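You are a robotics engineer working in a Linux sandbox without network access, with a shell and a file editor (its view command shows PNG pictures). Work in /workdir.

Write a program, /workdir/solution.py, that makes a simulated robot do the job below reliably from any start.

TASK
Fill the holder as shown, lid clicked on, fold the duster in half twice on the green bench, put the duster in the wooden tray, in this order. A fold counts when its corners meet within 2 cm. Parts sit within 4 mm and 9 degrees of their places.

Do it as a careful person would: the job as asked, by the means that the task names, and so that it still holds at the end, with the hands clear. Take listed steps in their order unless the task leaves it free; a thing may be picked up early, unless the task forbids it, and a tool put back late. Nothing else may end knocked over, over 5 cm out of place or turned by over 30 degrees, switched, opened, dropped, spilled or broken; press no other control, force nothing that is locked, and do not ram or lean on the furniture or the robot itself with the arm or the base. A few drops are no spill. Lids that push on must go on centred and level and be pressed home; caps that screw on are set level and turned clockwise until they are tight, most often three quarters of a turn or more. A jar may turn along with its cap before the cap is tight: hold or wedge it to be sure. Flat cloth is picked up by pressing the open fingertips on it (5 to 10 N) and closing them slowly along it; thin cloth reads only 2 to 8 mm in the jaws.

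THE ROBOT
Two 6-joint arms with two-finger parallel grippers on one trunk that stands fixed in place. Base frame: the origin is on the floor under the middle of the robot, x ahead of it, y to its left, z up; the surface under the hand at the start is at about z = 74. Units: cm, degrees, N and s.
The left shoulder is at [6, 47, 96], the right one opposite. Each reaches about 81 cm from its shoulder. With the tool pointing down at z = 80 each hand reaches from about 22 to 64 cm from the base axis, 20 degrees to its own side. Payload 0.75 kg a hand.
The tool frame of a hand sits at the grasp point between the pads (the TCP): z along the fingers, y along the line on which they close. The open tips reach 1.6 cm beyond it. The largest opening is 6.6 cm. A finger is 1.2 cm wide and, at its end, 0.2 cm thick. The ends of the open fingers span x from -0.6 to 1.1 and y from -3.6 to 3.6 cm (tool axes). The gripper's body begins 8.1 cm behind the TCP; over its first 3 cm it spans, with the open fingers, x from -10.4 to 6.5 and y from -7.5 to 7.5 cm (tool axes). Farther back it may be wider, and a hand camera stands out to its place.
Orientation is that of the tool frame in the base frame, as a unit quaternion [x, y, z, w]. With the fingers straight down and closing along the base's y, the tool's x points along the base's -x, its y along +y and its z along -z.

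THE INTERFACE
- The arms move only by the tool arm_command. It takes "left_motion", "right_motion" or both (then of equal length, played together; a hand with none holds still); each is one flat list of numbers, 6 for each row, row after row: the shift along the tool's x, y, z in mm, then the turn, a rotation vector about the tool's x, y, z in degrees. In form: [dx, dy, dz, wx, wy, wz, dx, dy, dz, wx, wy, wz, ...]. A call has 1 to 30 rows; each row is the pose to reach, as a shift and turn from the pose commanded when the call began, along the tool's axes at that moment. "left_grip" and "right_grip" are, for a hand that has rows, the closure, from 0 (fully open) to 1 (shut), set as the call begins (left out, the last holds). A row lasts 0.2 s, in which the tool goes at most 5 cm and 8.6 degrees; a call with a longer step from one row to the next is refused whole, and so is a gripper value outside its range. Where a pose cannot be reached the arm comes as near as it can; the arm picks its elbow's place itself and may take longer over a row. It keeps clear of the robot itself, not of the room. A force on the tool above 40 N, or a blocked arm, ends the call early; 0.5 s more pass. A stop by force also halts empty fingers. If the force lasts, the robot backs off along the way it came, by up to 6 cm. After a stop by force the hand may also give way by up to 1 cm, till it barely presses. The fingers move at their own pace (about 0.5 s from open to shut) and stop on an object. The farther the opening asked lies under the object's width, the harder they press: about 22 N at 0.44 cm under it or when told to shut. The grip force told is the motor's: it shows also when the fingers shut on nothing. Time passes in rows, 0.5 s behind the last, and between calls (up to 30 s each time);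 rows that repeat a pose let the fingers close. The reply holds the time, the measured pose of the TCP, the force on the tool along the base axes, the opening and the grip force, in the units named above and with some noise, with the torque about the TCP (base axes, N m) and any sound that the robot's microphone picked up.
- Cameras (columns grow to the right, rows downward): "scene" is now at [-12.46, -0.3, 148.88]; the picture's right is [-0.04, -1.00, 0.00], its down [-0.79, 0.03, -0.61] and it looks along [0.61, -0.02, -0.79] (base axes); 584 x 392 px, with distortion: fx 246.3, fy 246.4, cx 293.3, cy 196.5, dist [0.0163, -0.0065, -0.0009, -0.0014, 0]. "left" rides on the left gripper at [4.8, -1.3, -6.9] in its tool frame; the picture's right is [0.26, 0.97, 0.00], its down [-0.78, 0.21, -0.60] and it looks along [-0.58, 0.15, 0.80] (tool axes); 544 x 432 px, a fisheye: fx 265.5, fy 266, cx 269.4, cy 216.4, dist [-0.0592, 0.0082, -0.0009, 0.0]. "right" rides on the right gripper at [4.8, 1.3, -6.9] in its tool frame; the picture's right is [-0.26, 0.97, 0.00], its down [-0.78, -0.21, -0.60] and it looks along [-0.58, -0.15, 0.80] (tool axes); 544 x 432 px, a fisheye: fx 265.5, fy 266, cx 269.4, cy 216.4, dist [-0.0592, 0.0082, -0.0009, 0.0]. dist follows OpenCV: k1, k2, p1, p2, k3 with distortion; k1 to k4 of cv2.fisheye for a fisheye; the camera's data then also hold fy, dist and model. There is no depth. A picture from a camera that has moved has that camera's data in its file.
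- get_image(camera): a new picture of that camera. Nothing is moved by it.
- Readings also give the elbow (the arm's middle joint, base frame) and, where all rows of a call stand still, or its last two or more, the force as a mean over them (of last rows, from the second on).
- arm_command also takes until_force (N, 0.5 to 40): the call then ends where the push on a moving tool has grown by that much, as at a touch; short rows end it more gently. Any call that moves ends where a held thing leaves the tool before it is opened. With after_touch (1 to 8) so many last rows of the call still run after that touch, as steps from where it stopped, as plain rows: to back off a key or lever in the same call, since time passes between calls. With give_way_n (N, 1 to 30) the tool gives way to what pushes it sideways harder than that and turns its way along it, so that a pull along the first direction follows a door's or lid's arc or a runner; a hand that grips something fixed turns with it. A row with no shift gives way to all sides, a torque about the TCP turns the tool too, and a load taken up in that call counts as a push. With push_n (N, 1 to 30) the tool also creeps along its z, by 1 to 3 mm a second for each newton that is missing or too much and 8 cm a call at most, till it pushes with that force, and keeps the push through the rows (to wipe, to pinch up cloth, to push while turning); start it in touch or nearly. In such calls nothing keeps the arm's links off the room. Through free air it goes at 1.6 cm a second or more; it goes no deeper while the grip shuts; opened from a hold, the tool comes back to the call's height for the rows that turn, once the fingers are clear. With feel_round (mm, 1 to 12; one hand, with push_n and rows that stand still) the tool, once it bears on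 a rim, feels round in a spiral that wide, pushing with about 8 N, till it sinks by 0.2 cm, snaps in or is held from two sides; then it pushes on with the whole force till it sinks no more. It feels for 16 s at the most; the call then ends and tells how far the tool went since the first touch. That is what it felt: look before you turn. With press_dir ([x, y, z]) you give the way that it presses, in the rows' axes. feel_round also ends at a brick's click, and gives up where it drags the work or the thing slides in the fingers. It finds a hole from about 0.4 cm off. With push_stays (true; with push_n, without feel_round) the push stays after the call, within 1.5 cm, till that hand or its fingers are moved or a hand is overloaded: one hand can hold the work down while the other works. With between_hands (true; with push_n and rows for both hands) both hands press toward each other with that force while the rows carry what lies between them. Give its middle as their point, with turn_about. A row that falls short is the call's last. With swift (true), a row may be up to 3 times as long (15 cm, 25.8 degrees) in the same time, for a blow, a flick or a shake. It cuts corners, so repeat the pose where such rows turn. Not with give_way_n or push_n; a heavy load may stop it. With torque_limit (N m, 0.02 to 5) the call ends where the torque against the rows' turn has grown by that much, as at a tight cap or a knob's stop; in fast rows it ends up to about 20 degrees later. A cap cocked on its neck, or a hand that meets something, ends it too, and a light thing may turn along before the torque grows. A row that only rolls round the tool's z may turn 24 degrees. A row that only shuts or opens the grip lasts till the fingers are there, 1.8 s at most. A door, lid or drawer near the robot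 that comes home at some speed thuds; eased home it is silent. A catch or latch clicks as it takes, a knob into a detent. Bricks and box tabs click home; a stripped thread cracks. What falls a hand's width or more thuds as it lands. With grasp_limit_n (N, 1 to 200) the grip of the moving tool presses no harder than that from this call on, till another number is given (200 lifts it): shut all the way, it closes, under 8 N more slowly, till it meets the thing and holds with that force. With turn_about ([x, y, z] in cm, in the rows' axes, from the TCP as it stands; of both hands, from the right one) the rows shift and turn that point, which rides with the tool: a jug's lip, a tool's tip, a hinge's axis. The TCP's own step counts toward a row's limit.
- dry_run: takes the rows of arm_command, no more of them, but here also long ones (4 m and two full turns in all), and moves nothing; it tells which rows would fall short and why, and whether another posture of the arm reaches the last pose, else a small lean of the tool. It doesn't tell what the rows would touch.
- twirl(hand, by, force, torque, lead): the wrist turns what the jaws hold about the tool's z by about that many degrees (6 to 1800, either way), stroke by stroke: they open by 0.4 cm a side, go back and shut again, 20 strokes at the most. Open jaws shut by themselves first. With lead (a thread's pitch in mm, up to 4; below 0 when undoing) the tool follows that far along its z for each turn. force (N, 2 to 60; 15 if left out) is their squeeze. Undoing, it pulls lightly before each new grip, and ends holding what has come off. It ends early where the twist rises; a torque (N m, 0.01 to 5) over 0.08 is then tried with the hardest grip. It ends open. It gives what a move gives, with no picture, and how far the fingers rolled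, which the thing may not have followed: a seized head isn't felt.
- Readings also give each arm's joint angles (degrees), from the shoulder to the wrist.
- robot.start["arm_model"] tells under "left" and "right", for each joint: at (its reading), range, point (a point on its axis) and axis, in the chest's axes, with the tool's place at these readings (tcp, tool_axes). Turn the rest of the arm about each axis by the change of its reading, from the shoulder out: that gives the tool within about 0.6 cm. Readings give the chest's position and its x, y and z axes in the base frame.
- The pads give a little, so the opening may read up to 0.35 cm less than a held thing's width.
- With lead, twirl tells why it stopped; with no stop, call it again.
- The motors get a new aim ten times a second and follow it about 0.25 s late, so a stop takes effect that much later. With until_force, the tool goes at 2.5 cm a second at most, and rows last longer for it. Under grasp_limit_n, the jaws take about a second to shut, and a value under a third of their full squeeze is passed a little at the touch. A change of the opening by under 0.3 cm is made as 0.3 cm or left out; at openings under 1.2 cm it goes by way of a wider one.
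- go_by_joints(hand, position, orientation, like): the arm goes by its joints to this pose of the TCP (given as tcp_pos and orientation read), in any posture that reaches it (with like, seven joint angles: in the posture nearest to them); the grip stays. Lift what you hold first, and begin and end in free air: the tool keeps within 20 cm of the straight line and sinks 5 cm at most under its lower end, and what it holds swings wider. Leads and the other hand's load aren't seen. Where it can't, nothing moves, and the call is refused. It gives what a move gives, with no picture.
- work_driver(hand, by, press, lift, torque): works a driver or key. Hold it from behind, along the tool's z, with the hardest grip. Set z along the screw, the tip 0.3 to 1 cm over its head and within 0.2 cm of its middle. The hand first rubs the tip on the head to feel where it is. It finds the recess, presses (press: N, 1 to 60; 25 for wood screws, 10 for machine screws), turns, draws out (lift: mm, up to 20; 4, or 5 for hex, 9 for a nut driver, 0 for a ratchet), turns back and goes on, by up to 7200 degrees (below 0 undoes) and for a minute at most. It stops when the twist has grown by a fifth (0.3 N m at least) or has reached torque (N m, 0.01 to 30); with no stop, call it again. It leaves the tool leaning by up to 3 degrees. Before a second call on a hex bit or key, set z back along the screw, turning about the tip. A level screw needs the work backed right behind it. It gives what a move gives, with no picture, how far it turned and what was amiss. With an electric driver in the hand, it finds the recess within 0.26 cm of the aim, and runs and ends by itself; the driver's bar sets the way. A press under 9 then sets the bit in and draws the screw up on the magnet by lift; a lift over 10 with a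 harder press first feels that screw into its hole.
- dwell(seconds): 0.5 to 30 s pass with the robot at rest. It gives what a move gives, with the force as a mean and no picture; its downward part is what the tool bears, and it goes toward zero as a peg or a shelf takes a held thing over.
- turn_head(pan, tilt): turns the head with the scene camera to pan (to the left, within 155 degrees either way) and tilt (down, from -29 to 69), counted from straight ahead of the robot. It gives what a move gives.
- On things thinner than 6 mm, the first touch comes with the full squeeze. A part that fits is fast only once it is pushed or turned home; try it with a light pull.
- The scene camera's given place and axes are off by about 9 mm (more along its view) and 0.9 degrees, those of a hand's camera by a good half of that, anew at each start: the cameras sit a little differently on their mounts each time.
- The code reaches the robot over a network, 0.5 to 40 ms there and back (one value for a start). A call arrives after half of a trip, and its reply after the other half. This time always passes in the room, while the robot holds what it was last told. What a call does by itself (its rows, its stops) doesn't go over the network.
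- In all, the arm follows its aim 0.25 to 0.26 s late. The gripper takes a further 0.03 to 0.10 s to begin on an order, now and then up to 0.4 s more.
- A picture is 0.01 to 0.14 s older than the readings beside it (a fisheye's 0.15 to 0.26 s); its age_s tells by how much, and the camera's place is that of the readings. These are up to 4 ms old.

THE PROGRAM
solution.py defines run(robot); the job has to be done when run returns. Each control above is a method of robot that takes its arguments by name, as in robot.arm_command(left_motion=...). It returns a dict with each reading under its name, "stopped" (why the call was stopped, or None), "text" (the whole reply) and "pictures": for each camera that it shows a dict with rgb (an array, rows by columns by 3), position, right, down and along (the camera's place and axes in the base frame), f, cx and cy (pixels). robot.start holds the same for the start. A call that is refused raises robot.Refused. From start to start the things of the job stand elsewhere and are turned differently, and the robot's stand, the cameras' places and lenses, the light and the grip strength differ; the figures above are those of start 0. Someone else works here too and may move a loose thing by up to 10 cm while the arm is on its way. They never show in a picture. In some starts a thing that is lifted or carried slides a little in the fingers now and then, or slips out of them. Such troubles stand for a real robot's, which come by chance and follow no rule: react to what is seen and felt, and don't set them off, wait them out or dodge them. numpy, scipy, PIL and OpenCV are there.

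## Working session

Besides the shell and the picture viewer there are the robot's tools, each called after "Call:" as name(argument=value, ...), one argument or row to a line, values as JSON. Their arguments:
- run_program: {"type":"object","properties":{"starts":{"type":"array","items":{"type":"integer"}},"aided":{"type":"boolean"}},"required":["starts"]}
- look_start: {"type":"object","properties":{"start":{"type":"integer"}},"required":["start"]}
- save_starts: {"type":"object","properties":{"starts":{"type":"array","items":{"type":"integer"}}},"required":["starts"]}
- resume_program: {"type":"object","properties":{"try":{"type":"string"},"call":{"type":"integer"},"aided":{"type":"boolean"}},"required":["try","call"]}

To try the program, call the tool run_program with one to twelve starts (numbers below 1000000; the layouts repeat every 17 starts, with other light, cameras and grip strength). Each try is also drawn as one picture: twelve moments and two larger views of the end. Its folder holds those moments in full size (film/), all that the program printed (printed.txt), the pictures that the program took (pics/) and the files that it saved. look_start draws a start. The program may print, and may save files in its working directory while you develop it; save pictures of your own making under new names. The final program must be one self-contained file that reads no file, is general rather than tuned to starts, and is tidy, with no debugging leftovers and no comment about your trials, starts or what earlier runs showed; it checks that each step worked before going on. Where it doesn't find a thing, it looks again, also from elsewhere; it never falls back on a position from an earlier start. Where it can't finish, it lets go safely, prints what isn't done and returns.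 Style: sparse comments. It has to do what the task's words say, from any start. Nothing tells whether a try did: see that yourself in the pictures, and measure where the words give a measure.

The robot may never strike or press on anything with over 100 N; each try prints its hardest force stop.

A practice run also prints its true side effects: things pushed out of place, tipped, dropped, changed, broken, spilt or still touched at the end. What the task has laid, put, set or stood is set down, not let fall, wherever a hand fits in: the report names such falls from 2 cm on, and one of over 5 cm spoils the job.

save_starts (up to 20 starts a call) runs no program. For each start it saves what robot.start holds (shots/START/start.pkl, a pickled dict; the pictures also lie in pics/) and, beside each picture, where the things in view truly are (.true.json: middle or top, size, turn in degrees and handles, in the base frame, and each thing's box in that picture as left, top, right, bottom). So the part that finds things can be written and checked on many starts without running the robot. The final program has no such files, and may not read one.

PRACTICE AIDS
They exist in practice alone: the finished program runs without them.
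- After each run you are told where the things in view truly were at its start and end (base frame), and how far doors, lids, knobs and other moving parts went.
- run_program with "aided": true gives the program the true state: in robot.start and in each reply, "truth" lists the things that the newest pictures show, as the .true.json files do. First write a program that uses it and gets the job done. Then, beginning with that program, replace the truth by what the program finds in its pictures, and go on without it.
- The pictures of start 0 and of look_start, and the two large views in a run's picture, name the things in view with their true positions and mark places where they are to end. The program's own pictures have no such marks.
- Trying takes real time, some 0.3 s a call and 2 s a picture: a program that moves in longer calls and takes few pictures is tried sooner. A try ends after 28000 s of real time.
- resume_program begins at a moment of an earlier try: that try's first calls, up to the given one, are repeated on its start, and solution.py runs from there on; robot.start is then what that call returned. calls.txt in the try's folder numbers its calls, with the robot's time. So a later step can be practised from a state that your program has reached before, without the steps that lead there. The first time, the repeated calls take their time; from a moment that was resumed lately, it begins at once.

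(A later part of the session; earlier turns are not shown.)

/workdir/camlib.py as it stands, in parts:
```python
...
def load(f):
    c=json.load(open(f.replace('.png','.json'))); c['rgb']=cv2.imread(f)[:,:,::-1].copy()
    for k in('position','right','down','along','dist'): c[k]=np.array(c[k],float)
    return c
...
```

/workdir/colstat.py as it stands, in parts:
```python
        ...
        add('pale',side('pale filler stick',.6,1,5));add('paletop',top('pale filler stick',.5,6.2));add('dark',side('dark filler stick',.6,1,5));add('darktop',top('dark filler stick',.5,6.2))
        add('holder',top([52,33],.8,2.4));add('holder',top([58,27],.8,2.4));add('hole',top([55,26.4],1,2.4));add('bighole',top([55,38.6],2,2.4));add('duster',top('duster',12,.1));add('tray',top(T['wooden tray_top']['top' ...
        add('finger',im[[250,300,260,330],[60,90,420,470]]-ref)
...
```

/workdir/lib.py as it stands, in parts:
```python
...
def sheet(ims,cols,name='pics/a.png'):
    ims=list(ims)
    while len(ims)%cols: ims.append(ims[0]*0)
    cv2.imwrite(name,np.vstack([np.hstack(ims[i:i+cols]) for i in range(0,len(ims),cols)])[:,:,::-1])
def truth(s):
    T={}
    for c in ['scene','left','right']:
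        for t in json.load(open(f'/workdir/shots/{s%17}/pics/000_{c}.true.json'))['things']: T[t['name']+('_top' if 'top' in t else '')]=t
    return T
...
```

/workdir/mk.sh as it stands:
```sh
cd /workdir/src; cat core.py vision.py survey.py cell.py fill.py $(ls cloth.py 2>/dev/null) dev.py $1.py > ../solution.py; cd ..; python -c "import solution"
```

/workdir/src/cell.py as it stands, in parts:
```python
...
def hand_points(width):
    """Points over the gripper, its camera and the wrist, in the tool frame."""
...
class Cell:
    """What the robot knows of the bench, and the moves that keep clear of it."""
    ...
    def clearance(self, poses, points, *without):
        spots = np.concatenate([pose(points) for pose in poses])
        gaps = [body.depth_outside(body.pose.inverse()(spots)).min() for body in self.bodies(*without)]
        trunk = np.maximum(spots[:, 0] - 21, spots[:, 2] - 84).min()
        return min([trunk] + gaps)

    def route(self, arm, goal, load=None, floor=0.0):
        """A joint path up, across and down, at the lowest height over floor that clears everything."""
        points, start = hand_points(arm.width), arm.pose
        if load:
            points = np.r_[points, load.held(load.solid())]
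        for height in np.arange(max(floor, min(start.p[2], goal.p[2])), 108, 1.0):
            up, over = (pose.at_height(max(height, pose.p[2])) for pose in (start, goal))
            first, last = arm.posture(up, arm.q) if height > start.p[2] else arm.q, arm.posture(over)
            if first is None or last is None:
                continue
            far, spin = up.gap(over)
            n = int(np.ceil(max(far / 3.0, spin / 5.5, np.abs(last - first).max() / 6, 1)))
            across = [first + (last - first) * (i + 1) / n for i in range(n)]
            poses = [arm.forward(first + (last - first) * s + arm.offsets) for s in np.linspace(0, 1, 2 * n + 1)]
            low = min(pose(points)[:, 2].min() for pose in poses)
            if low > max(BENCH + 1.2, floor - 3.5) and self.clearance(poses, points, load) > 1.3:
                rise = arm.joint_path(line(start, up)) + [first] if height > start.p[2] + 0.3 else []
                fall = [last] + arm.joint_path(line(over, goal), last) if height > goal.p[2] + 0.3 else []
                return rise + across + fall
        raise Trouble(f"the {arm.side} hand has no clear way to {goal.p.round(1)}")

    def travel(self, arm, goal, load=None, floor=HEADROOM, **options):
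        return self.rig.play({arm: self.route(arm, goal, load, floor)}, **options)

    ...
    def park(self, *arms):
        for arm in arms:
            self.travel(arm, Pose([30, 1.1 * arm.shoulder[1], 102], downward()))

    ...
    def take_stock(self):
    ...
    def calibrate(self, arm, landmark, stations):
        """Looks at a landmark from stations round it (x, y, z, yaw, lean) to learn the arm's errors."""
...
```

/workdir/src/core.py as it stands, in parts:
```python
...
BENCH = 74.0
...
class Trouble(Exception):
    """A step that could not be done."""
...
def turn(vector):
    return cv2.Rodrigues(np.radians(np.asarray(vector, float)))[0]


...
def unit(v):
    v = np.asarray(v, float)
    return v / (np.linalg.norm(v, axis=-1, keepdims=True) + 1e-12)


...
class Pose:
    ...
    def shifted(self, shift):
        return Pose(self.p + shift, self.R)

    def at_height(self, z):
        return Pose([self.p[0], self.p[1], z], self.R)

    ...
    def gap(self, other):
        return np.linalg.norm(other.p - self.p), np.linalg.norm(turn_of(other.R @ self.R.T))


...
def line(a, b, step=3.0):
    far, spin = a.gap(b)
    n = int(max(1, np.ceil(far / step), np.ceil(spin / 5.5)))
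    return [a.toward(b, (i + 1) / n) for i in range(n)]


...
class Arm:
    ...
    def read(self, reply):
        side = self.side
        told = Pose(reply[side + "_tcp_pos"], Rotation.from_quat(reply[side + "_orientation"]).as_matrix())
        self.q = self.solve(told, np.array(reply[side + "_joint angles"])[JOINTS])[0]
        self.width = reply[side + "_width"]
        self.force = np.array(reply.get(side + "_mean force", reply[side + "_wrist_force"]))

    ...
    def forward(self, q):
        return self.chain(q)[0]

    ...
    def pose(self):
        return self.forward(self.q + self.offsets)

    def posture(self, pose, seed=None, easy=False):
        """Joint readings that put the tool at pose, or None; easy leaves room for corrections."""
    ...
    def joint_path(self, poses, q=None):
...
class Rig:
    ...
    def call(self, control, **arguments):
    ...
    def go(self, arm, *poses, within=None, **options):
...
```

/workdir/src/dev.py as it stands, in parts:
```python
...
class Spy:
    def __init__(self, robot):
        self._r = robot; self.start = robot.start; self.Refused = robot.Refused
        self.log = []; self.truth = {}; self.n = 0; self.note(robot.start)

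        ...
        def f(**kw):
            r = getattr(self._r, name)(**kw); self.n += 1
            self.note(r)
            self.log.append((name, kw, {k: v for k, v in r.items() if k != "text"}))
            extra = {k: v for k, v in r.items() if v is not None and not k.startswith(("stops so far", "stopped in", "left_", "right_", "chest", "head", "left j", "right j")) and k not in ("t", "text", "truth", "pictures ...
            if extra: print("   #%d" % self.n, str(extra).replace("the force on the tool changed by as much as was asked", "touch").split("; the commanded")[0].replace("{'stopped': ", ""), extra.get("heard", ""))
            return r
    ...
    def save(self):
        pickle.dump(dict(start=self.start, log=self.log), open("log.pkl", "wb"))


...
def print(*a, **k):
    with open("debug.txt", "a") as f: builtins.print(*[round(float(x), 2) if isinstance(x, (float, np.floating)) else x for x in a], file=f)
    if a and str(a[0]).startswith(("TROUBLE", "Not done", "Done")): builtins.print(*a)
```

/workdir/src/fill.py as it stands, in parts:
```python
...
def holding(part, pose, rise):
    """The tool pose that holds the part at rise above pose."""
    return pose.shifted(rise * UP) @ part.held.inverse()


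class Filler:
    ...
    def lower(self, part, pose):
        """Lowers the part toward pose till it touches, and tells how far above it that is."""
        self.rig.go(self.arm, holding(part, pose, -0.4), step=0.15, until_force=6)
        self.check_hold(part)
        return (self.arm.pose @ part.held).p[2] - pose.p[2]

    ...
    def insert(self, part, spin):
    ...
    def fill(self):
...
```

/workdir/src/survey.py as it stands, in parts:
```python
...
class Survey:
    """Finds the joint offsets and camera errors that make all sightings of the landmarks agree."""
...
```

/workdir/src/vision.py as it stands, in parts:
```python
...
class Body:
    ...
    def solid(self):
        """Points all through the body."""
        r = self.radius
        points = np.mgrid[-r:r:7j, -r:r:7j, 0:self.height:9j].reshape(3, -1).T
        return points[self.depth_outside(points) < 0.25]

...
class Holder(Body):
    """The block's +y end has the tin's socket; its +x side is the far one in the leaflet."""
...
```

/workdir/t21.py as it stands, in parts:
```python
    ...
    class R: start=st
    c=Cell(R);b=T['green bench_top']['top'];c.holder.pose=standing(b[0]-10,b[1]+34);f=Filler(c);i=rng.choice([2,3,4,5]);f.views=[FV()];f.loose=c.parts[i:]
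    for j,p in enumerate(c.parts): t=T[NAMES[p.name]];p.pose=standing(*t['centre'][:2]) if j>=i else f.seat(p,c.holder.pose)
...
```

```bash
cd /workdir; ls runs; cat src/t_cloth1.py; cat show.py; grep -l push_n runs/*/calls.txt | head -3
```

```text
002_start1
003_start0
004_start0
004_start14
004_start9
005_start14
006_start14
007_start0
007_start9
008_start0
009_start0
010_start0
011_start0
012_start12
012_start3
013_start0
013_start3
014_start6
015_start1
015_start12
015_start3
015_start5
016_start0
016_start12
016_start5
016_start7

def run(robot):
    spy = Spy(robot); rig = Rig(spy); L, R = rig.arms
    def snap(tag, cams=('scene',)):
        for c in cams: spy.get_image(camera=c)
        d = spy.truth['duster']; print(spy.n, tag, d['own_corners'], d['top_z'], d['lies_open'], 'w', L.width, R.width)
        return np.array(d['own_corners'])
    try:
        C = np.array(spy.truth['duster']['corners']); near = C[np.argsort(C[:, 0])[:2]]; near = near[np.argsort(-near[:, 1])]
        far = C[np.argsort(C[:, 0])[2:]]; far = far[np.argsort(-far[:, 1])]
        rng = np.random.default_rng(0)
        for i in range(8):
            g = Pose([36, -20, 90] + rng.normal(size=3) * [4, .5, .15, .15][i % 4], downward()) if i % 4 == 0 else g.shifted(rng.normal(size=3) * [4, .5, .15, .15][i % 4])
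            q0 = R.q; rig.go(R, g); print('err', R.pose.p - g.p, 'dq', R.q - q0, 'qerr', R.q - R.posture(g, R.q), R.force)
        for arm, c, s in ((L, near[0], -1), (R, near[1], 1)):
            g = Pose([c[0] + 3.0, c[1] + s * 1.5, 78], downward(90 * s * -1))
            rig.go(arm, g.at_height(93), g, within=.2); rig.grip(arm, 4.0)
            rig.go(arm, g.at_height(76.2))
            r = rig.call('arm_command', **{arm.side + '_motion': [0.] * 36}, push_n=7)
            print(arm.pose.p, arm.force); snap('pressed', (arm.side,))
            r = rig.call('arm_command', **{arm.side + '_motion': [0.] * 60, arm.side + '_grip': 1.0}, push_n=7, grasp_limit_n=30)
            print(arm.pose.p, arm.force, arm.width); snap('pinched', (arm.side,))
        a = {L: L.pose, R: R.pose}
        def both(shifts):
            P = {}
            for arm in a:
                path, last = [], arm.pose
                for s in shifts:
                    g = a[arm].shifted(s); path += [last.toward(g, (i + 1) / 5) for i in range(5)]; last = g
                P[arm] = arm.joint_path(path)
            rig.play(P)
        both([[0, 0, 3]]); snap('lift', ('scene', 'left', 'right'))
        both([[0, 0, 10], [-3, 0, 16]]); c = snap('drag', ('scene', 'left', 'right'))
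        D = np.sort(c[:, 0])[2:].mean() - near[:, 0].mean() - 6
        both([[D * .3, 0, 15], [D * .6, 0, 11]]); snap('mid')
        both([[D * .85, 0, 6], [D, 0, 1.5]]); snap('down', ('scene', 'left', 'right'))
        rig.grip(L, 4); rig.grip(R, 4); snap('open')
        both([[D, 0, 8], [D - 5, 0, 16]]); snap('end', ('scene', 'left', 'right'))
    finally:
        spy.save()
import sys,pickle,cv2,numpy as np
# show.py rundir cols scale n1 n2 ...  (call numbers of get_image; ranges a-b; optional camera filter cam=left)
d=sys.argv[1];cols=int(sys.argv[2]);sc=float(sys.argv[3]);L=pickle.load(open(d+'/log.pkl','rb'))['log']
ns=[];cam=None
for a in sys.argv[4:]:
    if a.startswith('cam='): cam=a[4:].split(',')
    elif '-' in a: x,y=a.split('-');ns+=range(int(x),min(int(y),len(L))+1)
    else: ns.append(int(a))
o=[]
for n in ns:
    for c,p in L[n-1][2].get('pictures',{}).items():
        if cam and c not in cam: continue
        im=p['rgb'][:,:,::-1]
        if c=='scene': im=cv2.resize(im[80:296,130:402],None,fx=2,fy=2,interpolation=2)
        im=cv2.resize(im,None,fx=sc,fy=sc,interpolation=3 if sc<1 else 2);cv2.putText(im,f'{n} {c}',(3,14),0,.5,(255,255,0),1);o.append(im)
while len(o)%cols:o.append(o[0]*0)
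cv2.imwrite('pics/a.png',np.vstack([np.hstack(o[i:i+cols]) for i in range(0,len(o),cols)]))
```

```bash
cd /workdir; cat runs/006_start14/debug.txt 2>/dev/null | tail -12 | cut -c1-200; python show.py runs/006_start14 4 0.7 1-80; python -c "
import pickle
L=pickle.load(open('runs/006_start14/log.pkl','rb'))
print([t for t in L['start']['truth'] if t['name']=='duster'])"
```

```text
[{'name': 'duster', 'centre': [47.0, -3.1, 74.0], 'corners': [[63.5, -20.3, 74.1], [63.8, 14.0, 74.1], [29.7, 14.9, 74.1], [29.4, -19.5, 74.1]], 'top_z': 74.2, 'own_corners': [[29.7, 14.9, 74.1], [29.4, -19.5, 74.1], [63.5, -20.3, 74.1], [63.8, 14.0, 74.1]], 'lies_open': 1.0}]
```

View /workdir/pics/a.png

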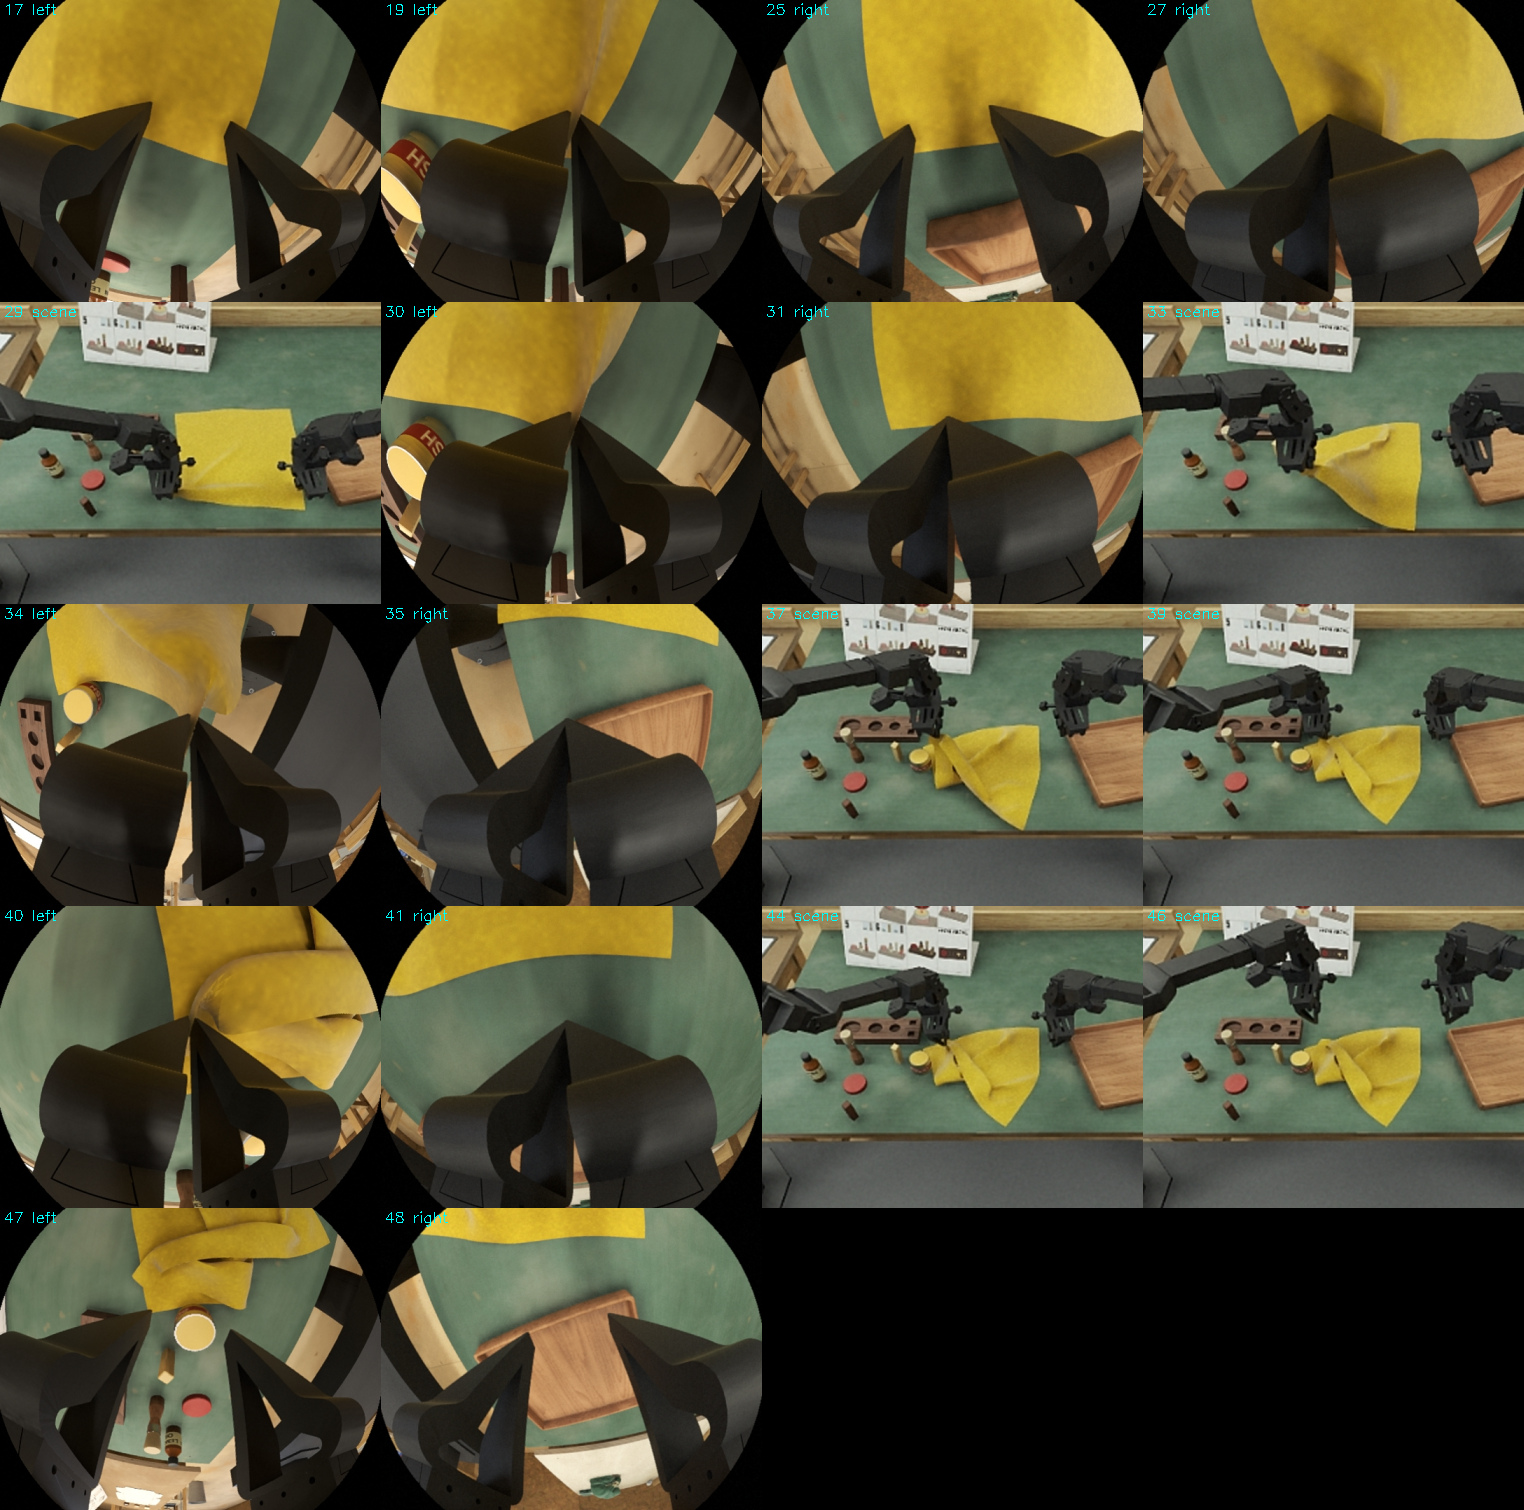

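```bash
cd /workdir; python - <<'E'
s=open('src/cell.py').read()
a=s.index("    def route(self");b=s.index("    def travel(self")
s=s[:a]+'''    def leg(self, arm, q, goal, points, load, floor):
        """A joint path from q up, across and down, at the lowest height over floor that clears everything."""
        start = arm.forward(q + arm.offsets)
        for height in np.arange(max(floor, min(start.p[2], goal.p[2])), 108, 1.0):
            up, over = (pose.at_height(max(height, pose.p[2])) for pose in (start, goal))
            first, last = arm.posture(up, q) if height > start.p[2] else q, arm.posture(over)
            if first is None or last is None:
                continue
            poses = [arm.forward(first + (last - first) * s + arm.offsets) for s in np.linspace(0, 1, 33)]
            far, spin = 32 * np.max([a.gap(b) for a, b in zip(poses, poses[1:])], 0)
            n = int(np.ceil(max(far / 3.5, spin / 6.5, np.abs(last - first).max() / 6, 1)))
            low = min(pose(points)[:, 2].min() for pose in poses)
            if low > max(BENCH + 1.2, floor - 3.5) and self.clearance(poses, points, load) > 1.3:
                rise = arm.joint_path(line(start, up), q) if height > start.p[2] + 0.3 else []
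                fall = arm.joint_path(line(over, goal), last) if height > goal.p[2] + 0.3 else []
                return rise + [first + (last - first) * i / n for i in range(n + 1)] + fall

    def route(self, arm, goal, load, floor):
        """The direct way to goal, else one by a place nearer to the shoulder, where the arm can rise higher."""
        points = hand_points(arm.width)
        if load:
            points = np.r_[points, load.held(load.solid())]
        path = self.leg(arm, arm.q, goal, points, load, floor)
        for end, yaw in [(end, yaw) for yaw in (0, 35, -35, 70, -70) for end in (goal, arm.pose)]:
            if path:
                return path
            via = end.shifted(11 * turn([0, 0, yaw]) @ unit((arm.shoulder - end.p) * (1, 1, 0)))
            if arm.posture(via) is not None and self.clearance(line(via.at_height(100), via, 1.5), points, load) > 1.3:
                first = self.leg(arm, arm.q, via, points, load, floor)
                second = first and self.leg(arm, first[-1], goal, points, load, floor)
                path = second and first + second
        raise Trouble(f"the {arm.side} hand has no clear way to {goal.p.round(1)}")

'''+s[b:]
open('src/cell.py','w').write(s)
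s=open('src/fill.py').read()
s=s.replace('''        self.rig.go(self.arm, holding(part, pose, -0.4), step=0.15, until_force=6)
''','''        # The lid is only laid on here; it is pressed home with the fingertips.
        rise = 0.2 if part is self.lid and pose.p[2] > BENCH + 3 else -0.4
        self.rig.go(self.arm, holding(part, pose, rise), step=0.15, until_force=6)
''')
open('src/fill.py','w').write(s)
E
sh mk.sh t_fill
```

```text
(no output)
```

Call:
run_program(
  starts=[12,0,7],
  aided=true,
)

```text
start 12: the program ran to its end; ended at 329 s after 203 calls; force stops 0; side effects: none; picture: runs/017_start12/film.png
truly, at the start (base frame, cm): polish tin middle [27.4, 36.7, 76.1], turned -134.0 degrees; lemon oil bottle middle [26.7, 26.8, 78.7], turned 75.0 degrees; round wax brush middle [38.6, 44.1, 79.6], turned 120.0 degrees; pale filler stick middle [32.4, 51.0, 77.1], turned -79.0 degrees; dark filler stick middle [37.2, 35.7, 77.1], turned 15.0 degrees; red lid middle [31.7, 19.6, 74.6], turned 16.0 degrees; duster middle [40.2, -0.9, 74.0], its own corners [[23.2, 17.5, 74.1], [22.2, -16.9, 74.1], [56.4, -18.5, 74.1], [57.2, 15.8, 74.1]], 100% lying open; green bench top [60.0, -3.0, 74.0], turned -90.0 degrees; wooden tray top [51.3, -44.4, 74.5], turned -96.0 degrees
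truly, at the end (base frame, cm): polish tin middle [50.1, 38.6, 77.1], turned -83.0 degrees; lemon oil bottle middle [50.1, 31.7, 79.7], turned 125.0 degrees; round wax brush middle [50.1, 26.4, 80.6], turned 170.0 degrees; pale filler stick middle [47.8, 21.7, 78.1], turned 1.0 degrees; dark filler stick middle [52.1, 21.6, 78.1], turned 90.0 degrees; red lid middle [50.1, 38.6, 78.8], turned 108.0 degrees; duster middle [40.2, -0.9, 74.0], its own corners [[23.2, 17.5, 74.1], [22.2, -16.9, 74.1], [56.4, -18.5, 74.1], [57.2, 15.8, 74.1]], 100% lying open; green bench top [60.0, -3.0, 74.0], turned -90.0 degrees; wooden tray top [51.3, -44.4, 74.5], turned -96.0 degrees; wooden tray middle [51.3, -44.4, 75.5], turned -96.0 degrees

start 0: the program ran to its end; ended at 418 s after 257 calls; force stops 0; side effects: none; picture: runs/017_start0/film.png
truly, at the start (base frame, cm): polish tin middle [42.6, 28.0, 76.1], turned -127.0 degrees; lemon oil bottle middle [49.0, 45.1, 78.7], turned 162.0 degrees; round wax brush middle [49.6, 22.2, 79.6], turned -173.0 degrees; pale filler stick middle [43.6, 42.2, 77.1], turned 76.0 degrees; dark filler stick middle [29.1, 27.3, 77.1], turned -91.0 degrees; red lid middle [39.0, 18.1, 74.6], turned 103.0 degrees; duster middle [49.1, -3.8, 74.0], its own corners [[31.6, 14.1, 74.1], [31.5, -20.2, 74.1], [65.7, -21.0, 74.1], [65.8, 13.4, 74.1]], 100% lying open; green bench top [65.0, -3.0, 74.0], turned -90.0 degrees; wooden tray top [45.5, -36.4, 74.5], turned -105.0 degrees; wooden tray middle [45.5, -36.4, 75.5], turned -105.0 degrees; leaflet middle [80.7, 25.6, 87.3], turned -107.0 degrees
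truly, at the end (base frame, cm): polish tin middle [55.1, 38.6, 77.1], turned -46.0 degrees; lemon oil bottle middle [55.0, 31.8, 79.7], turned -149.0 degrees; round wax brush middle [55.1, 26.4, 80.6], turned -123.0 degrees; pale filler stick middle [53.0, 21.6, 78.1], turned 89.0 degrees; dark filler stick middle [57.1, 21.6, 78.1], turned 90.0 degrees; red lid middle [55.1, 38.6, 78.8], turned 143.0 degrees; duster middle [49.1, -3.8, 74.0], its own corners [[31.6, 14.1, 74.1], [31.5, -20.2, 74.1], [65.7, -21.0, 74.1], [65.8, 13.4, 74.1]], 100% lying open; green bench top [65.0, -3.0, 74.0], turned -90.0 degrees; wooden tray top [45.5, -36.4, 74.5], turned -105.0 degrees; wooden tray middle [45.5, -36.4, 75.5], turned -105.0 degrees

start 7: the program ran to its end; ended at 384 s after 223 calls; force stops 0; side effects: none; picture: runs/017_start7/film.png
truly, at the start (base frame, cm): polish tin middle [41.7, 12.3, 76.1], turned 31.0 degrees; lemon oil bottle middle [36.5, 31.3, 78.7], turned -80.0 degrees; round wax brush middle [49.4, 38.6, 79.6], turned 31.0 degrees; pale filler stick middle [48.8, 17.7, 77.1], turned -63.0 degrees; dark filler stick middle [40.7, 42.2, 77.1], turned 78.0 degrees; red lid middle [29.4, 21.4, 74.6], turned -35.0 degrees; duster middle [45.6, -12.7, 74.0], its own corners [[30.1, 7.0, 74.1], [26.4, -27.2, 74.1], [60.3, -31.5, 74.1], [64.0, 2.6, 74.1]], 100% lying open; green bench top [65.0, -13.0, 74.0], turned -90.0 degrees; wooden tray top [41.0, -50.3, 74.5], turned -83.0 degrees; leaflet middle [76.7, 17.8, 87.3], turned -96.0 degrees
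truly, at the end (base frame, cm): polish tin middle [55.0, 28.6, 77.1], turned 82.0 degrees; lemon oil bottle middle [55.1, 21.9, 79.7], turned -29.0 degrees; round wax brush middle [55.1, 16.4, 80.6], turned 83.0 degrees; pale filler stick middle [53.0, 11.6, 78.1], turned -90.0 degrees; dark filler stick middle [57.2, 11.6, 78.1], turned 0.0 degrees; red lid middle [55.0, 28.6, 78.8], turned 14.0 degrees; duster middle [45.6, -12.7, 74.0], its own corners [[30.1, 7.0, 74.1], [26.4, -27.2, 74.1], [60.3, -31.5, 74.1], [64.0, 2.6, 74.1]], 100% lying open; green bench top [65.0, -13.0, 74.0], turned -90.0 degrees; wooden tray top [41.0, -50.3, 74.5], turned -83.0 degrees; wooden tray middle [41.0, -50.3, 75.5], turned -83.0 degrees
```

```bash
cd /workdir; cat > t23.py <<'E'
from lib import *
import matplotlib; matplotlib.use('Agg')
E
python - <<'E'
import sys; sys.path.insert(0,'/workdir')
from lib import *
ims=[]
for s in range(17):
    T=truth(s); b=T['green bench_top']['top']; C=np.array(T['duster']['own_corners'])
    im=np.full((300,420,3),255,np.uint8)
    P=lambda p:(int(210-p[1]*3),int(290-p[0]*3))
    cv2.rectangle(im,P((b[0]-40,b[1]+64)),P((b[0]+40,b[1]-64)),(200,230,200),-1)
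    cv2.fillPoly(im,[np.array([P(c) for c in C])],(240,220,0))
    h=(b[0]-10,b[1]+34); cv2.rectangle(im,P((h[0]-4,h[1]-11.5)),P((h[0]+4,h[1]+11.5)),(100,50,0),-1)
    t=T['wooden tray_top']; R=turn([0,0,t['yaw']])
    cv2.polylines(im,[np.array([P(np.array(t['top'])+R@[x,y,0]) for x,y in ((12.5,12.5),(12.5,-12.5),(-12.5,-12.5),(-12.5,12.5))])],True,(180,100,0),2)
    for y in (47,-47):
        for r,c in ((59,(255,0,0)),(69,(0,0,255))): cv2.circle(im,P((6,y)),r*3,c,1)
    cv2.line(im,P((21,70)),P((21,-70)),(0,0,0),1)
    cv2.putText(im,str(s),(5,20),0,.7,(0,0,0),2); ims.append(im)
sheet(ims,4)
E
```

```text
Traceback (most recent call last):
  File "<stdin>", line 11, in <module>
KeyError: 'wooden tray_top'
```

View /workdir/pics/a.png

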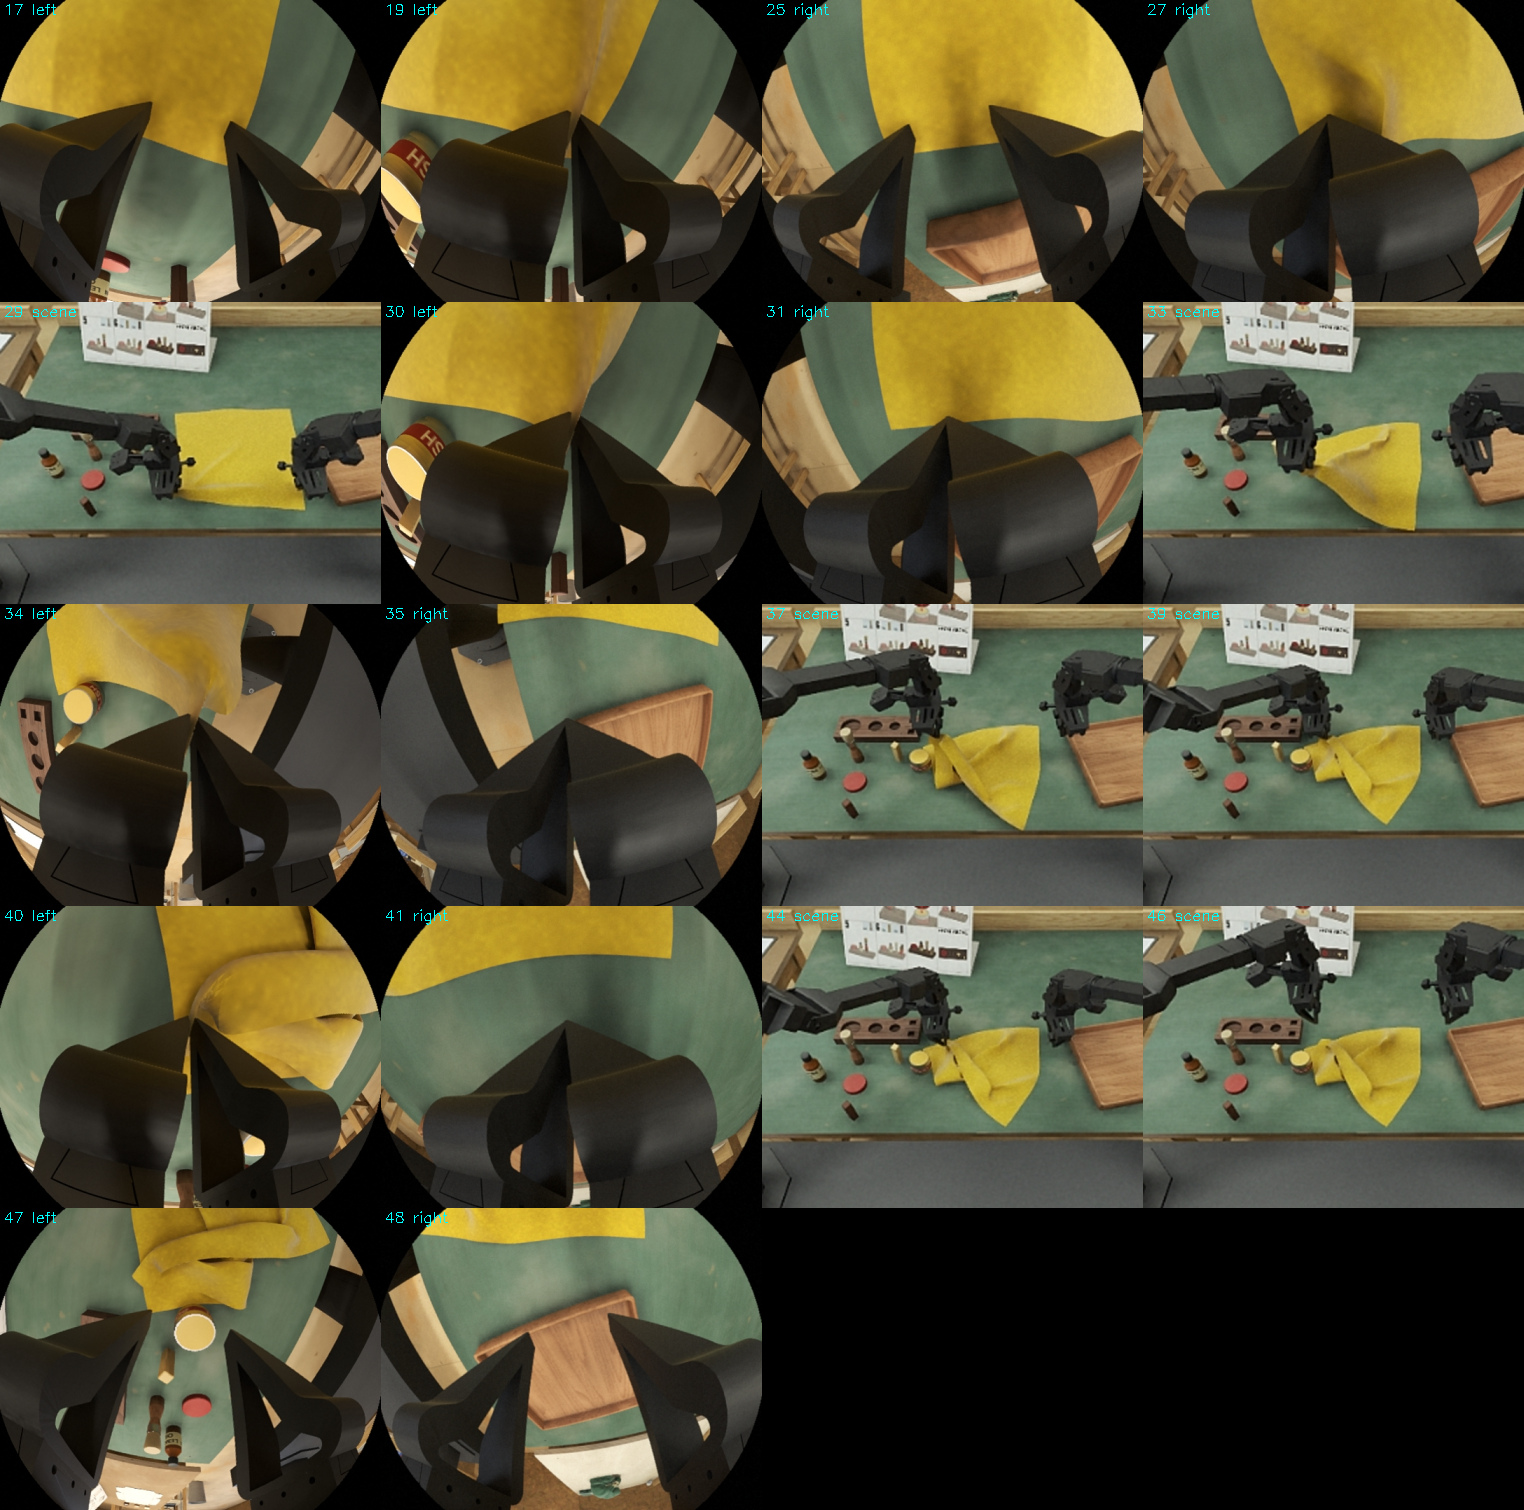

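```bash
cd /workdir; cat > t23.py <<'E'
from lib import *
ims=[]
for s in range(17):
    T=truth(s); b=T['green bench_top']['top']; C=np.array(T['duster']['own_corners'])
    im=np.full((200,340,3),255,np.uint8)
    P=lambda p:(int(170-p[1]*2.4),int(225-p[0]*2.4))
    cv2.rectangle(im,P((b[0]-40,b[1]+64)),P((b[0]+40,b[1]-64)),(200,230,200),-1)
    cv2.fillPoly(im,[np.array([P(c) for c in C])],(240,220,0))
    h=(b[0]-10,b[1]+34); cv2.rectangle(im,P((h[0]-4,h[1]-11.5)),P((h[0]+4,h[1]+11.5)),(100,50,0),-1)
    t=T.get('wooden tray_top') or T.get('wooden tray')
    if t:
        R=turn([0,0,t['yaw']]);c=t.get('top') or t['centre']
        cv2.polylines(im,[np.array([P(np.array(c)+R@[x,y,0]) for x,y in ((12.5,12.5),(12.5,-12.5),(-12.5,-12.5),(-12.5,12.5))])],True,(180,100,0),2)
    for y in (47,-47):
        for r,c in ((59,(255,0,0)),(69,(0,0,255))): cv2.circle(im,P((6,y)),int(r*2.4),c,1)
    cv2.line(im,P((21,70)),P((21,-70)),(0,0,0),1)
    cv2.putText(im,str(s),(5,20),0,.7,(0,0,0),2); ims.append(im)
sheet(ims,4)
E
python t23.py && echo ok
```

```text
ok
```

View /workdir/pics/a.png

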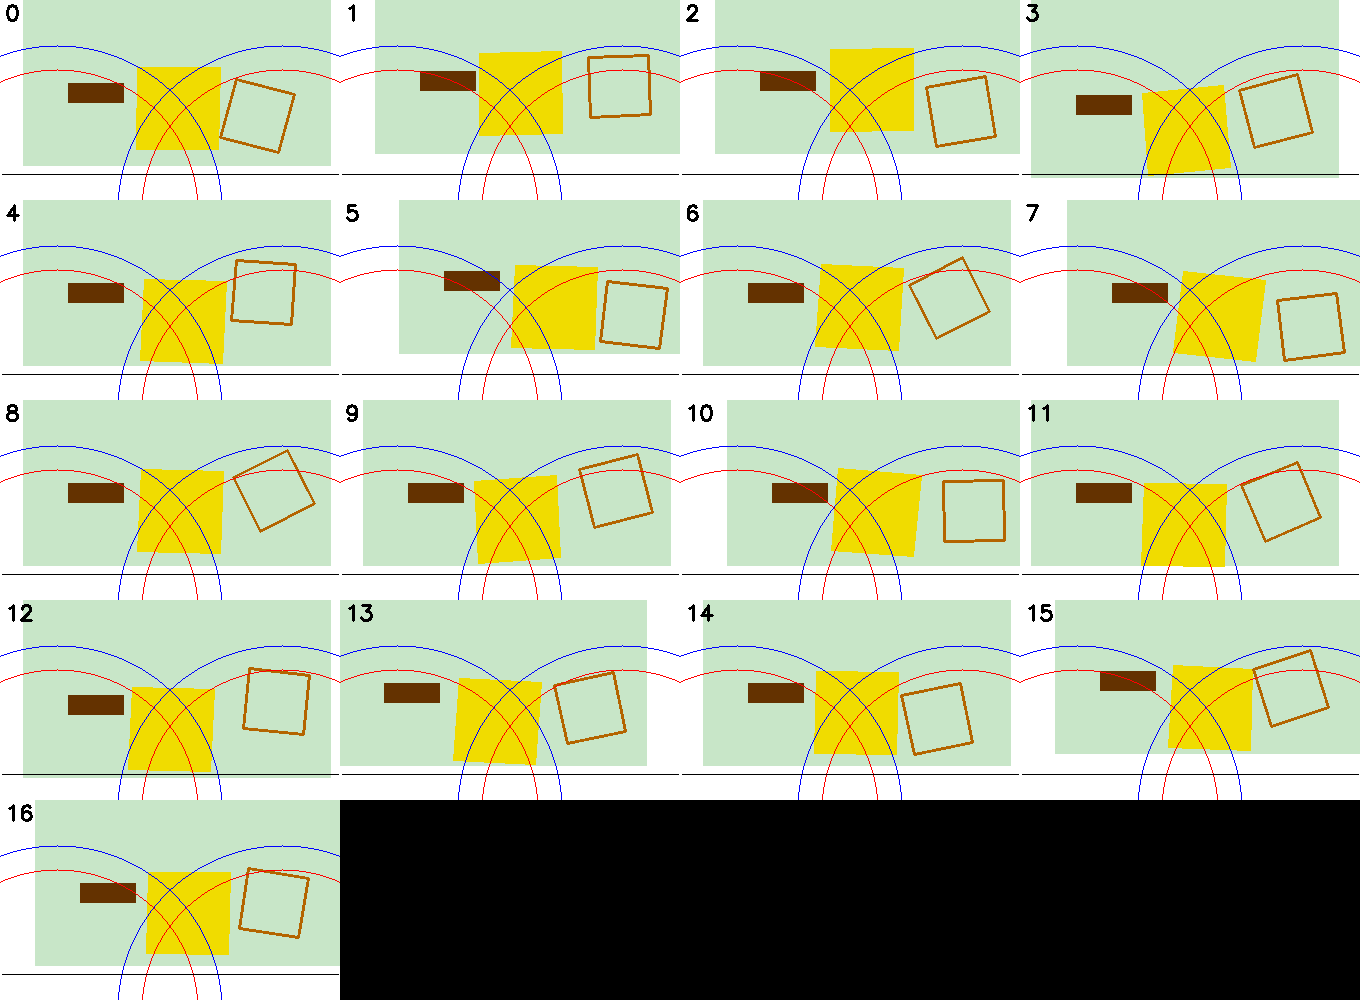

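```bash
cd /workdir; cat >> src/dev.py <<'E'


NAMES = {'tin': 'polish tin', 'lid': 'red lid', 'bottle': 'lemon oil bottle', 'brush': 'round wax brush', 'pale stick': 'pale filler stick', 'dark stick': 'dark filler stick'}


def DEV(f, part):
    T = f.cell.robot.truth
    if NAMES[part.name] not in T or "green bench_top" not in T: return "#%d" % f.cell.robot.n
    t = T[NAMES[part.name]]; b = T["green bench_top"]["top"]
    x, y, _ = Holder.sockets.get(part.name, Holder.sockets["tin"])
    return "#%d true %s tilt %s" % (f.cell.robot.n, np.array(t["centre"]) - [b[0] - 10 + x, b[1] + 34 + y, 74 + part.height / 2], t.get("tilt"))


def dump_state(cell, name="state.pkl"):
    P = lambda p: None if p is None else (p.p, p.R)
    r = cell.rig.call("dwell", seconds=0.5)
    pickle.dump(dict(start=cell.robot.start, t=r["t"], key=r["left_tcp_pos"] + r["right_tcp_pos"], n=cell.robot.n, x=cell.survey.x,
                     arms=[(a.offsets, P(a.eye), a.lag) for a in cell.rig.arms],
                     bodies=[P(b.pose) for b in (cell.holder, cell.tray, cell.leaflet, *cell.parts)]), open(name, "wb"))
    builtins.print("state", name, cell.robot.n)


def load_state(spy, S=None):
    import glob
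    now = spy.start
    if S is None:
        all = [pickle.load(open(f, "rb")) for f in glob.glob("/workdir/states/*.pkl")]
        S = min(all, key=lambda S: abs(S["t"] - now["t"]) + np.abs(np.array(S["key"]) - (now["left_tcp_pos"] + now["right_tcp_pos"])).sum())
    spy.start = S["start"]; spy.state = S
    cell = Cell(spy)
    cell.survey = Survey(cell.rig.arms); cell.survey.x = S["x"]
    for a, (o, e, lag) in zip(cell.rig.arms, S["arms"]):
        a.offsets, a.eye, a.lag = o, Pose(*e), lag
        a.read(now)
    for b, p in zip((cell.holder, cell.tray, cell.leaflet, *cell.parts), S["bodies"]):
        b.pose = p and Pose(*p)
    spy.start = now
    return cell
E
python - <<'E'
s=open('/workdir/src/dev.py').read()
s=s.replace('pickle.dump(dict(start=self.start, log=self.log)','pickle.dump(dict(start=self.start, log=self.log, state=self.state)').replace("self.log = [];","self.state = None; self.log = [];")
open('/workdir/src/dev.py','w').write(s)
E
cat > src/t_fill.py <<'E'


def run(robot):
    spy = Spy(robot)
    try:
        cell = Cell(spy)
        cell.take_stock()
        cell.calibrate(cell.rig.right, cell.tray, [(-4,0,26,0,-10),(-4,10,22,-40,0),(-4,-10,22,40,0),(0,4,20,-90,0),(-16,0,16,0,15),(-8,18,18,-70,10)])
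        cell.park(cell.rig.right)
        Filler(cell).fill()
        cell.park(cell.rig.left)
        dump_state(cell)
    except Trouble as e:
        print("TROUBLE", e)
    finally:
        spy.save()
E
sh mk.sh t_fill
```

```text
(no output)
```

Call:
run_program(
  starts=[14,2,3,22],
  aided=true,
)

```text
start 14: the program ran to its end; ended at 422 s after 249 calls; force stops 0; side effects: none; picture: runs/018_start14/film.png
truly, at the start (base frame, cm): polish tin middle [42.9, 17.9, 76.1], turned -173.0 degrees; lemon oil bottle middle [39.8, 43.7, 78.7], turned 147.0 degrees; round wax brush middle [44.9, 34.7, 79.6], turned -68.0 degrees; pale filler stick middle [45.1, 24.0, 77.1], turned -115.0 degrees; dark filler stick middle [28.2, 32.2, 77.1], turned -125.0 degrees; red lid middle [37.4, 34.0, 74.6], turned -174.0 degrees; duster middle [47.0, -3.1, 74.0], its own corners [[29.7, 14.9, 74.1], [29.4, -19.5, 74.1], [63.5, -20.3, 74.1], [63.8, 14.0, 74.1]], 100% lying open; green bench top [65.0, -3.0, 74.0], turned -90.0 degrees; wooden tray top [44.2, -36.3, 74.5], turned -78.0 degrees
truly, at the end (base frame, cm): polish tin middle [55.1, 38.6, 77.1], turned -123.0 degrees; lemon oil bottle middle [55.1, 31.8, 79.7], turned -164.0 degrees; round wax brush middle [55.0, 26.5, 80.6], turned -23.0 degrees; pale filler stick middle [53.0, 21.6, 78.1], turned -91.0 degrees; dark filler stick middle [57.2, 21.6, 78.1], turned -91.0 degrees; red lid middle [55.1, 38.6, 78.8], turned -138.0 degrees; duster middle [47.0, -3.1, 74.0], its own corners [[29.7, 14.9, 74.1], [29.4, -19.5, 74.1], [63.5, -20.3, 74.1], [63.8, 14.0, 74.1]], 100% lying open; green bench top [65.0, -3.0, 74.0], turned -90.0 degrees; wooden tray top [44.2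, -36.3, 74.5], turned -78.0 degrees; wooden tray middle [44.2, -36.3, 75.5], turned -78.0 degrees
state state.pkl 249

start 2: the program ran to its end; ended at 297 s after 93 calls; force stops 0; side effects: none; picture: runs/018_start2/film.png
truly, at the start (base frame, cm): polish tin middle [53.2, 21.0, 76.1], turned 99.0 degrees; lemon oil bottle middle [38.3, 22.6, 78.7], turned 89.0 degrees; round wax brush middle [40.6, 45.1, 79.6], turned -74.0 degrees; pale filler stick middle [47.9, 21.5, 77.1], turned 169.0 degrees; dark filler stick middle [48.9, 38.5, 77.1], turned 12.0 degrees; red lid middle [37.9, 31.0, 74.6], turned 60.0 degrees; duster middle [56.7, -9.5, 74.0], its own corners [[38.9, 8.1, 74.1], [39.5, -26.3, 74.1], [73.6, -26.3, 74.1], [73.1, 8.0, 74.1]], 100% lying open; green bench top [70.0, -8.0, 74.0], turned -90.0 degrees; wooden tray top [47.2, -46.2, 74.5], turned -80.0 degrees
truly, at the end (base frame, cm): polish tin middle [53.2, 21.0, 76.1], turned 99.0 degrees; lemon oil bottle middle [38.3, 22.6, 78.7], turned 89.0 degrees; round wax brush middle [40.6, 45.1, 79.6], turned -74.0 degrees; pale filler stick middle [47.9, 21.5, 77.1], turned 169.0 degrees; dark filler stick middle [48.9, 38.5, 77.1], turned 12.0 degrees; red lid middle [37.9, 31.0, 74.6], turned 60.0 degrees; duster middle [56.7, -9.5, 74.0], its own corners [[38.9, 8.1, 74.1], [39.5, -26.3, 74.1], [73.6, -26.3, 74.1], [73.1, 8.0, 74.1]], 100% lying open; green bench top [70.0, -8.0, 74.0], turned -90.0 degrees; wooden tray top [47.2, -46.2, 74.5], turned -80.0 degrees; wooden tray middle [47.2, -46.2, 75.5], turned -80.0 degrees; leaflet middle [85.9, 28.8, 87.3], turned -77.0 degrees
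TROUBLE the tin is not to be seen

start 3: the program ran to its end; ended at 400 s after 228 calls; force stops 0; side effects: none; picture: runs/018_start3/film.png
truly, at the start (base frame, cm): polish tin middle [36.4, 29.0, 76.1], turned -5.0 degrees; lemon oil bottle middle [26.7, 48.6, 78.7], turned 24.0 degrees; round wax brush middle [24.7, 40.5, 79.6], turned -137.0 degrees; pale filler stick middle [30.2, 33.5, 77.1], turned -83.0 degrees; dark filler stick middle [39.6, 57.8, 77.1], turned -53.0 degrees; red lid middle [27.3, 26.4, 74.6], turned 106.0 degrees; duster middle [39.9, 1.3, 74.0], its own corners [[20.8, 17.4, 74.1], [24.1, -16.8, 74.1], [58.1, -14.1, 74.1], [54.8, 20.0, 74.1]], 100% lying open; green bench top [60.0, 2.0, 74.0], turned -90.0 degrees; wooden tray middle [47.4, -35.8, 75.5], turned -75.0 degrees
truly, at the end (base frame, cm): polish tin middle [49.9, 43.5, 77.1], turned 53.0 degrees; lemon oil bottle middle [50.1, 36.9, 79.7], turned 84.0 degrees; round wax brush middle [49.9, 31.4, 80.6], turned -57.0 degrees; pale filler stick middle [47.9, 26.6, 78.1], turned 0.0 degrees; dark filler stick middle [52.2, 26.6, 78.1], turned 0.0 degrees; red lid middle [49.9, 43.5, 78.8], turned 7.0 degrees; duster middle [39.9, 1.3, 74.0], its own corners [[20.8, 17.4, 74.1], [24.1, -16.8, 74.1], [58.1, -14.1, 74.1], [54.8, 20.0, 74.1]], 100% lying open; green bench top [60.0, 2.0, 74.0], turned -90.0 degrees; wooden tray top [47.4, -35.8, 74.5], turned -75.0 degrees; wooden tray middle [47.4, -35.8, 75.5], turned -75.0 degrees
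state state.pkl 228

start 22: the program ran to its end; ended at 383 s after 216 calls; force stops 0; side effects: none; picture: runs/018_start22/film.png
truly, at the start (base frame, cm): polish tin middle [44.1, 8.6, 76.1], turned 127.0 degrees; lemon oil bottle middle [52.2, 24.5, 78.7], turned 74.0 degrees; round wax brush middle [38.4, 35.4, 79.6], turned 77.0 degrees; pale filler stick middle [51.1, 16.3, 77.1], turned -40.0 degrees; dark filler stick middle [38.1, 15.2, 77.1], turned -160.0 degrees; red lid middle [41.0, 26.1, 74.6], turned -126.0 degrees; duster middle [49.4, -19.0, 74.0], its own corners [[32.3, -0.7, 74.1], [31.5, -35.0, 74.1], [65.6, -36.5, 74.1], [66.5, -2.2, 74.1]], 100% lying open; green bench top [70.0, -18.0, 74.0], turned -90.0 degrees; wooden tray top [45.8, -51.6, 74.5], turned -97.0 degrees; wooden tray middle [45.8, -51.6, 75.5], turned -97.0 degrees
truly, at the end (base frame, cm): polish tin middle [59.9, 23.6, 77.1], turned 114.0 degrees; lemon oil bottle middle [60.0, 16.8, 79.7], turned -6.0 degrees; round wax brush middle [59.9, 11.4, 80.6], turned 44.0 degrees; pale filler stick middle [57.8, 6.7, 78.1], turned -90.0 degrees; dark filler stick middle [62.2, 6.6, 78.1], turned -180.0 degrees; red lid middle [59.9, 23.6, 78.8], turned -136.0 degrees; duster middle [49.4, -19.0, 74.0], its own corners [[32.3, -0.7, 74.1], [31.5, -35.0, 74.1], [65.6, -36.5, 74.1], [66.5, -2.2, 74.1]], 100% lying open; green bench top [70.0, -18.0, 74.0], turned -90.0 degrees; wooden tray top [45.8, -51.6, 74.5], turned -97.0 degrees; wooden tray middle [45.8, -51.6, 75.5], turned -97.0 degrees
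state state.pkl 216
```

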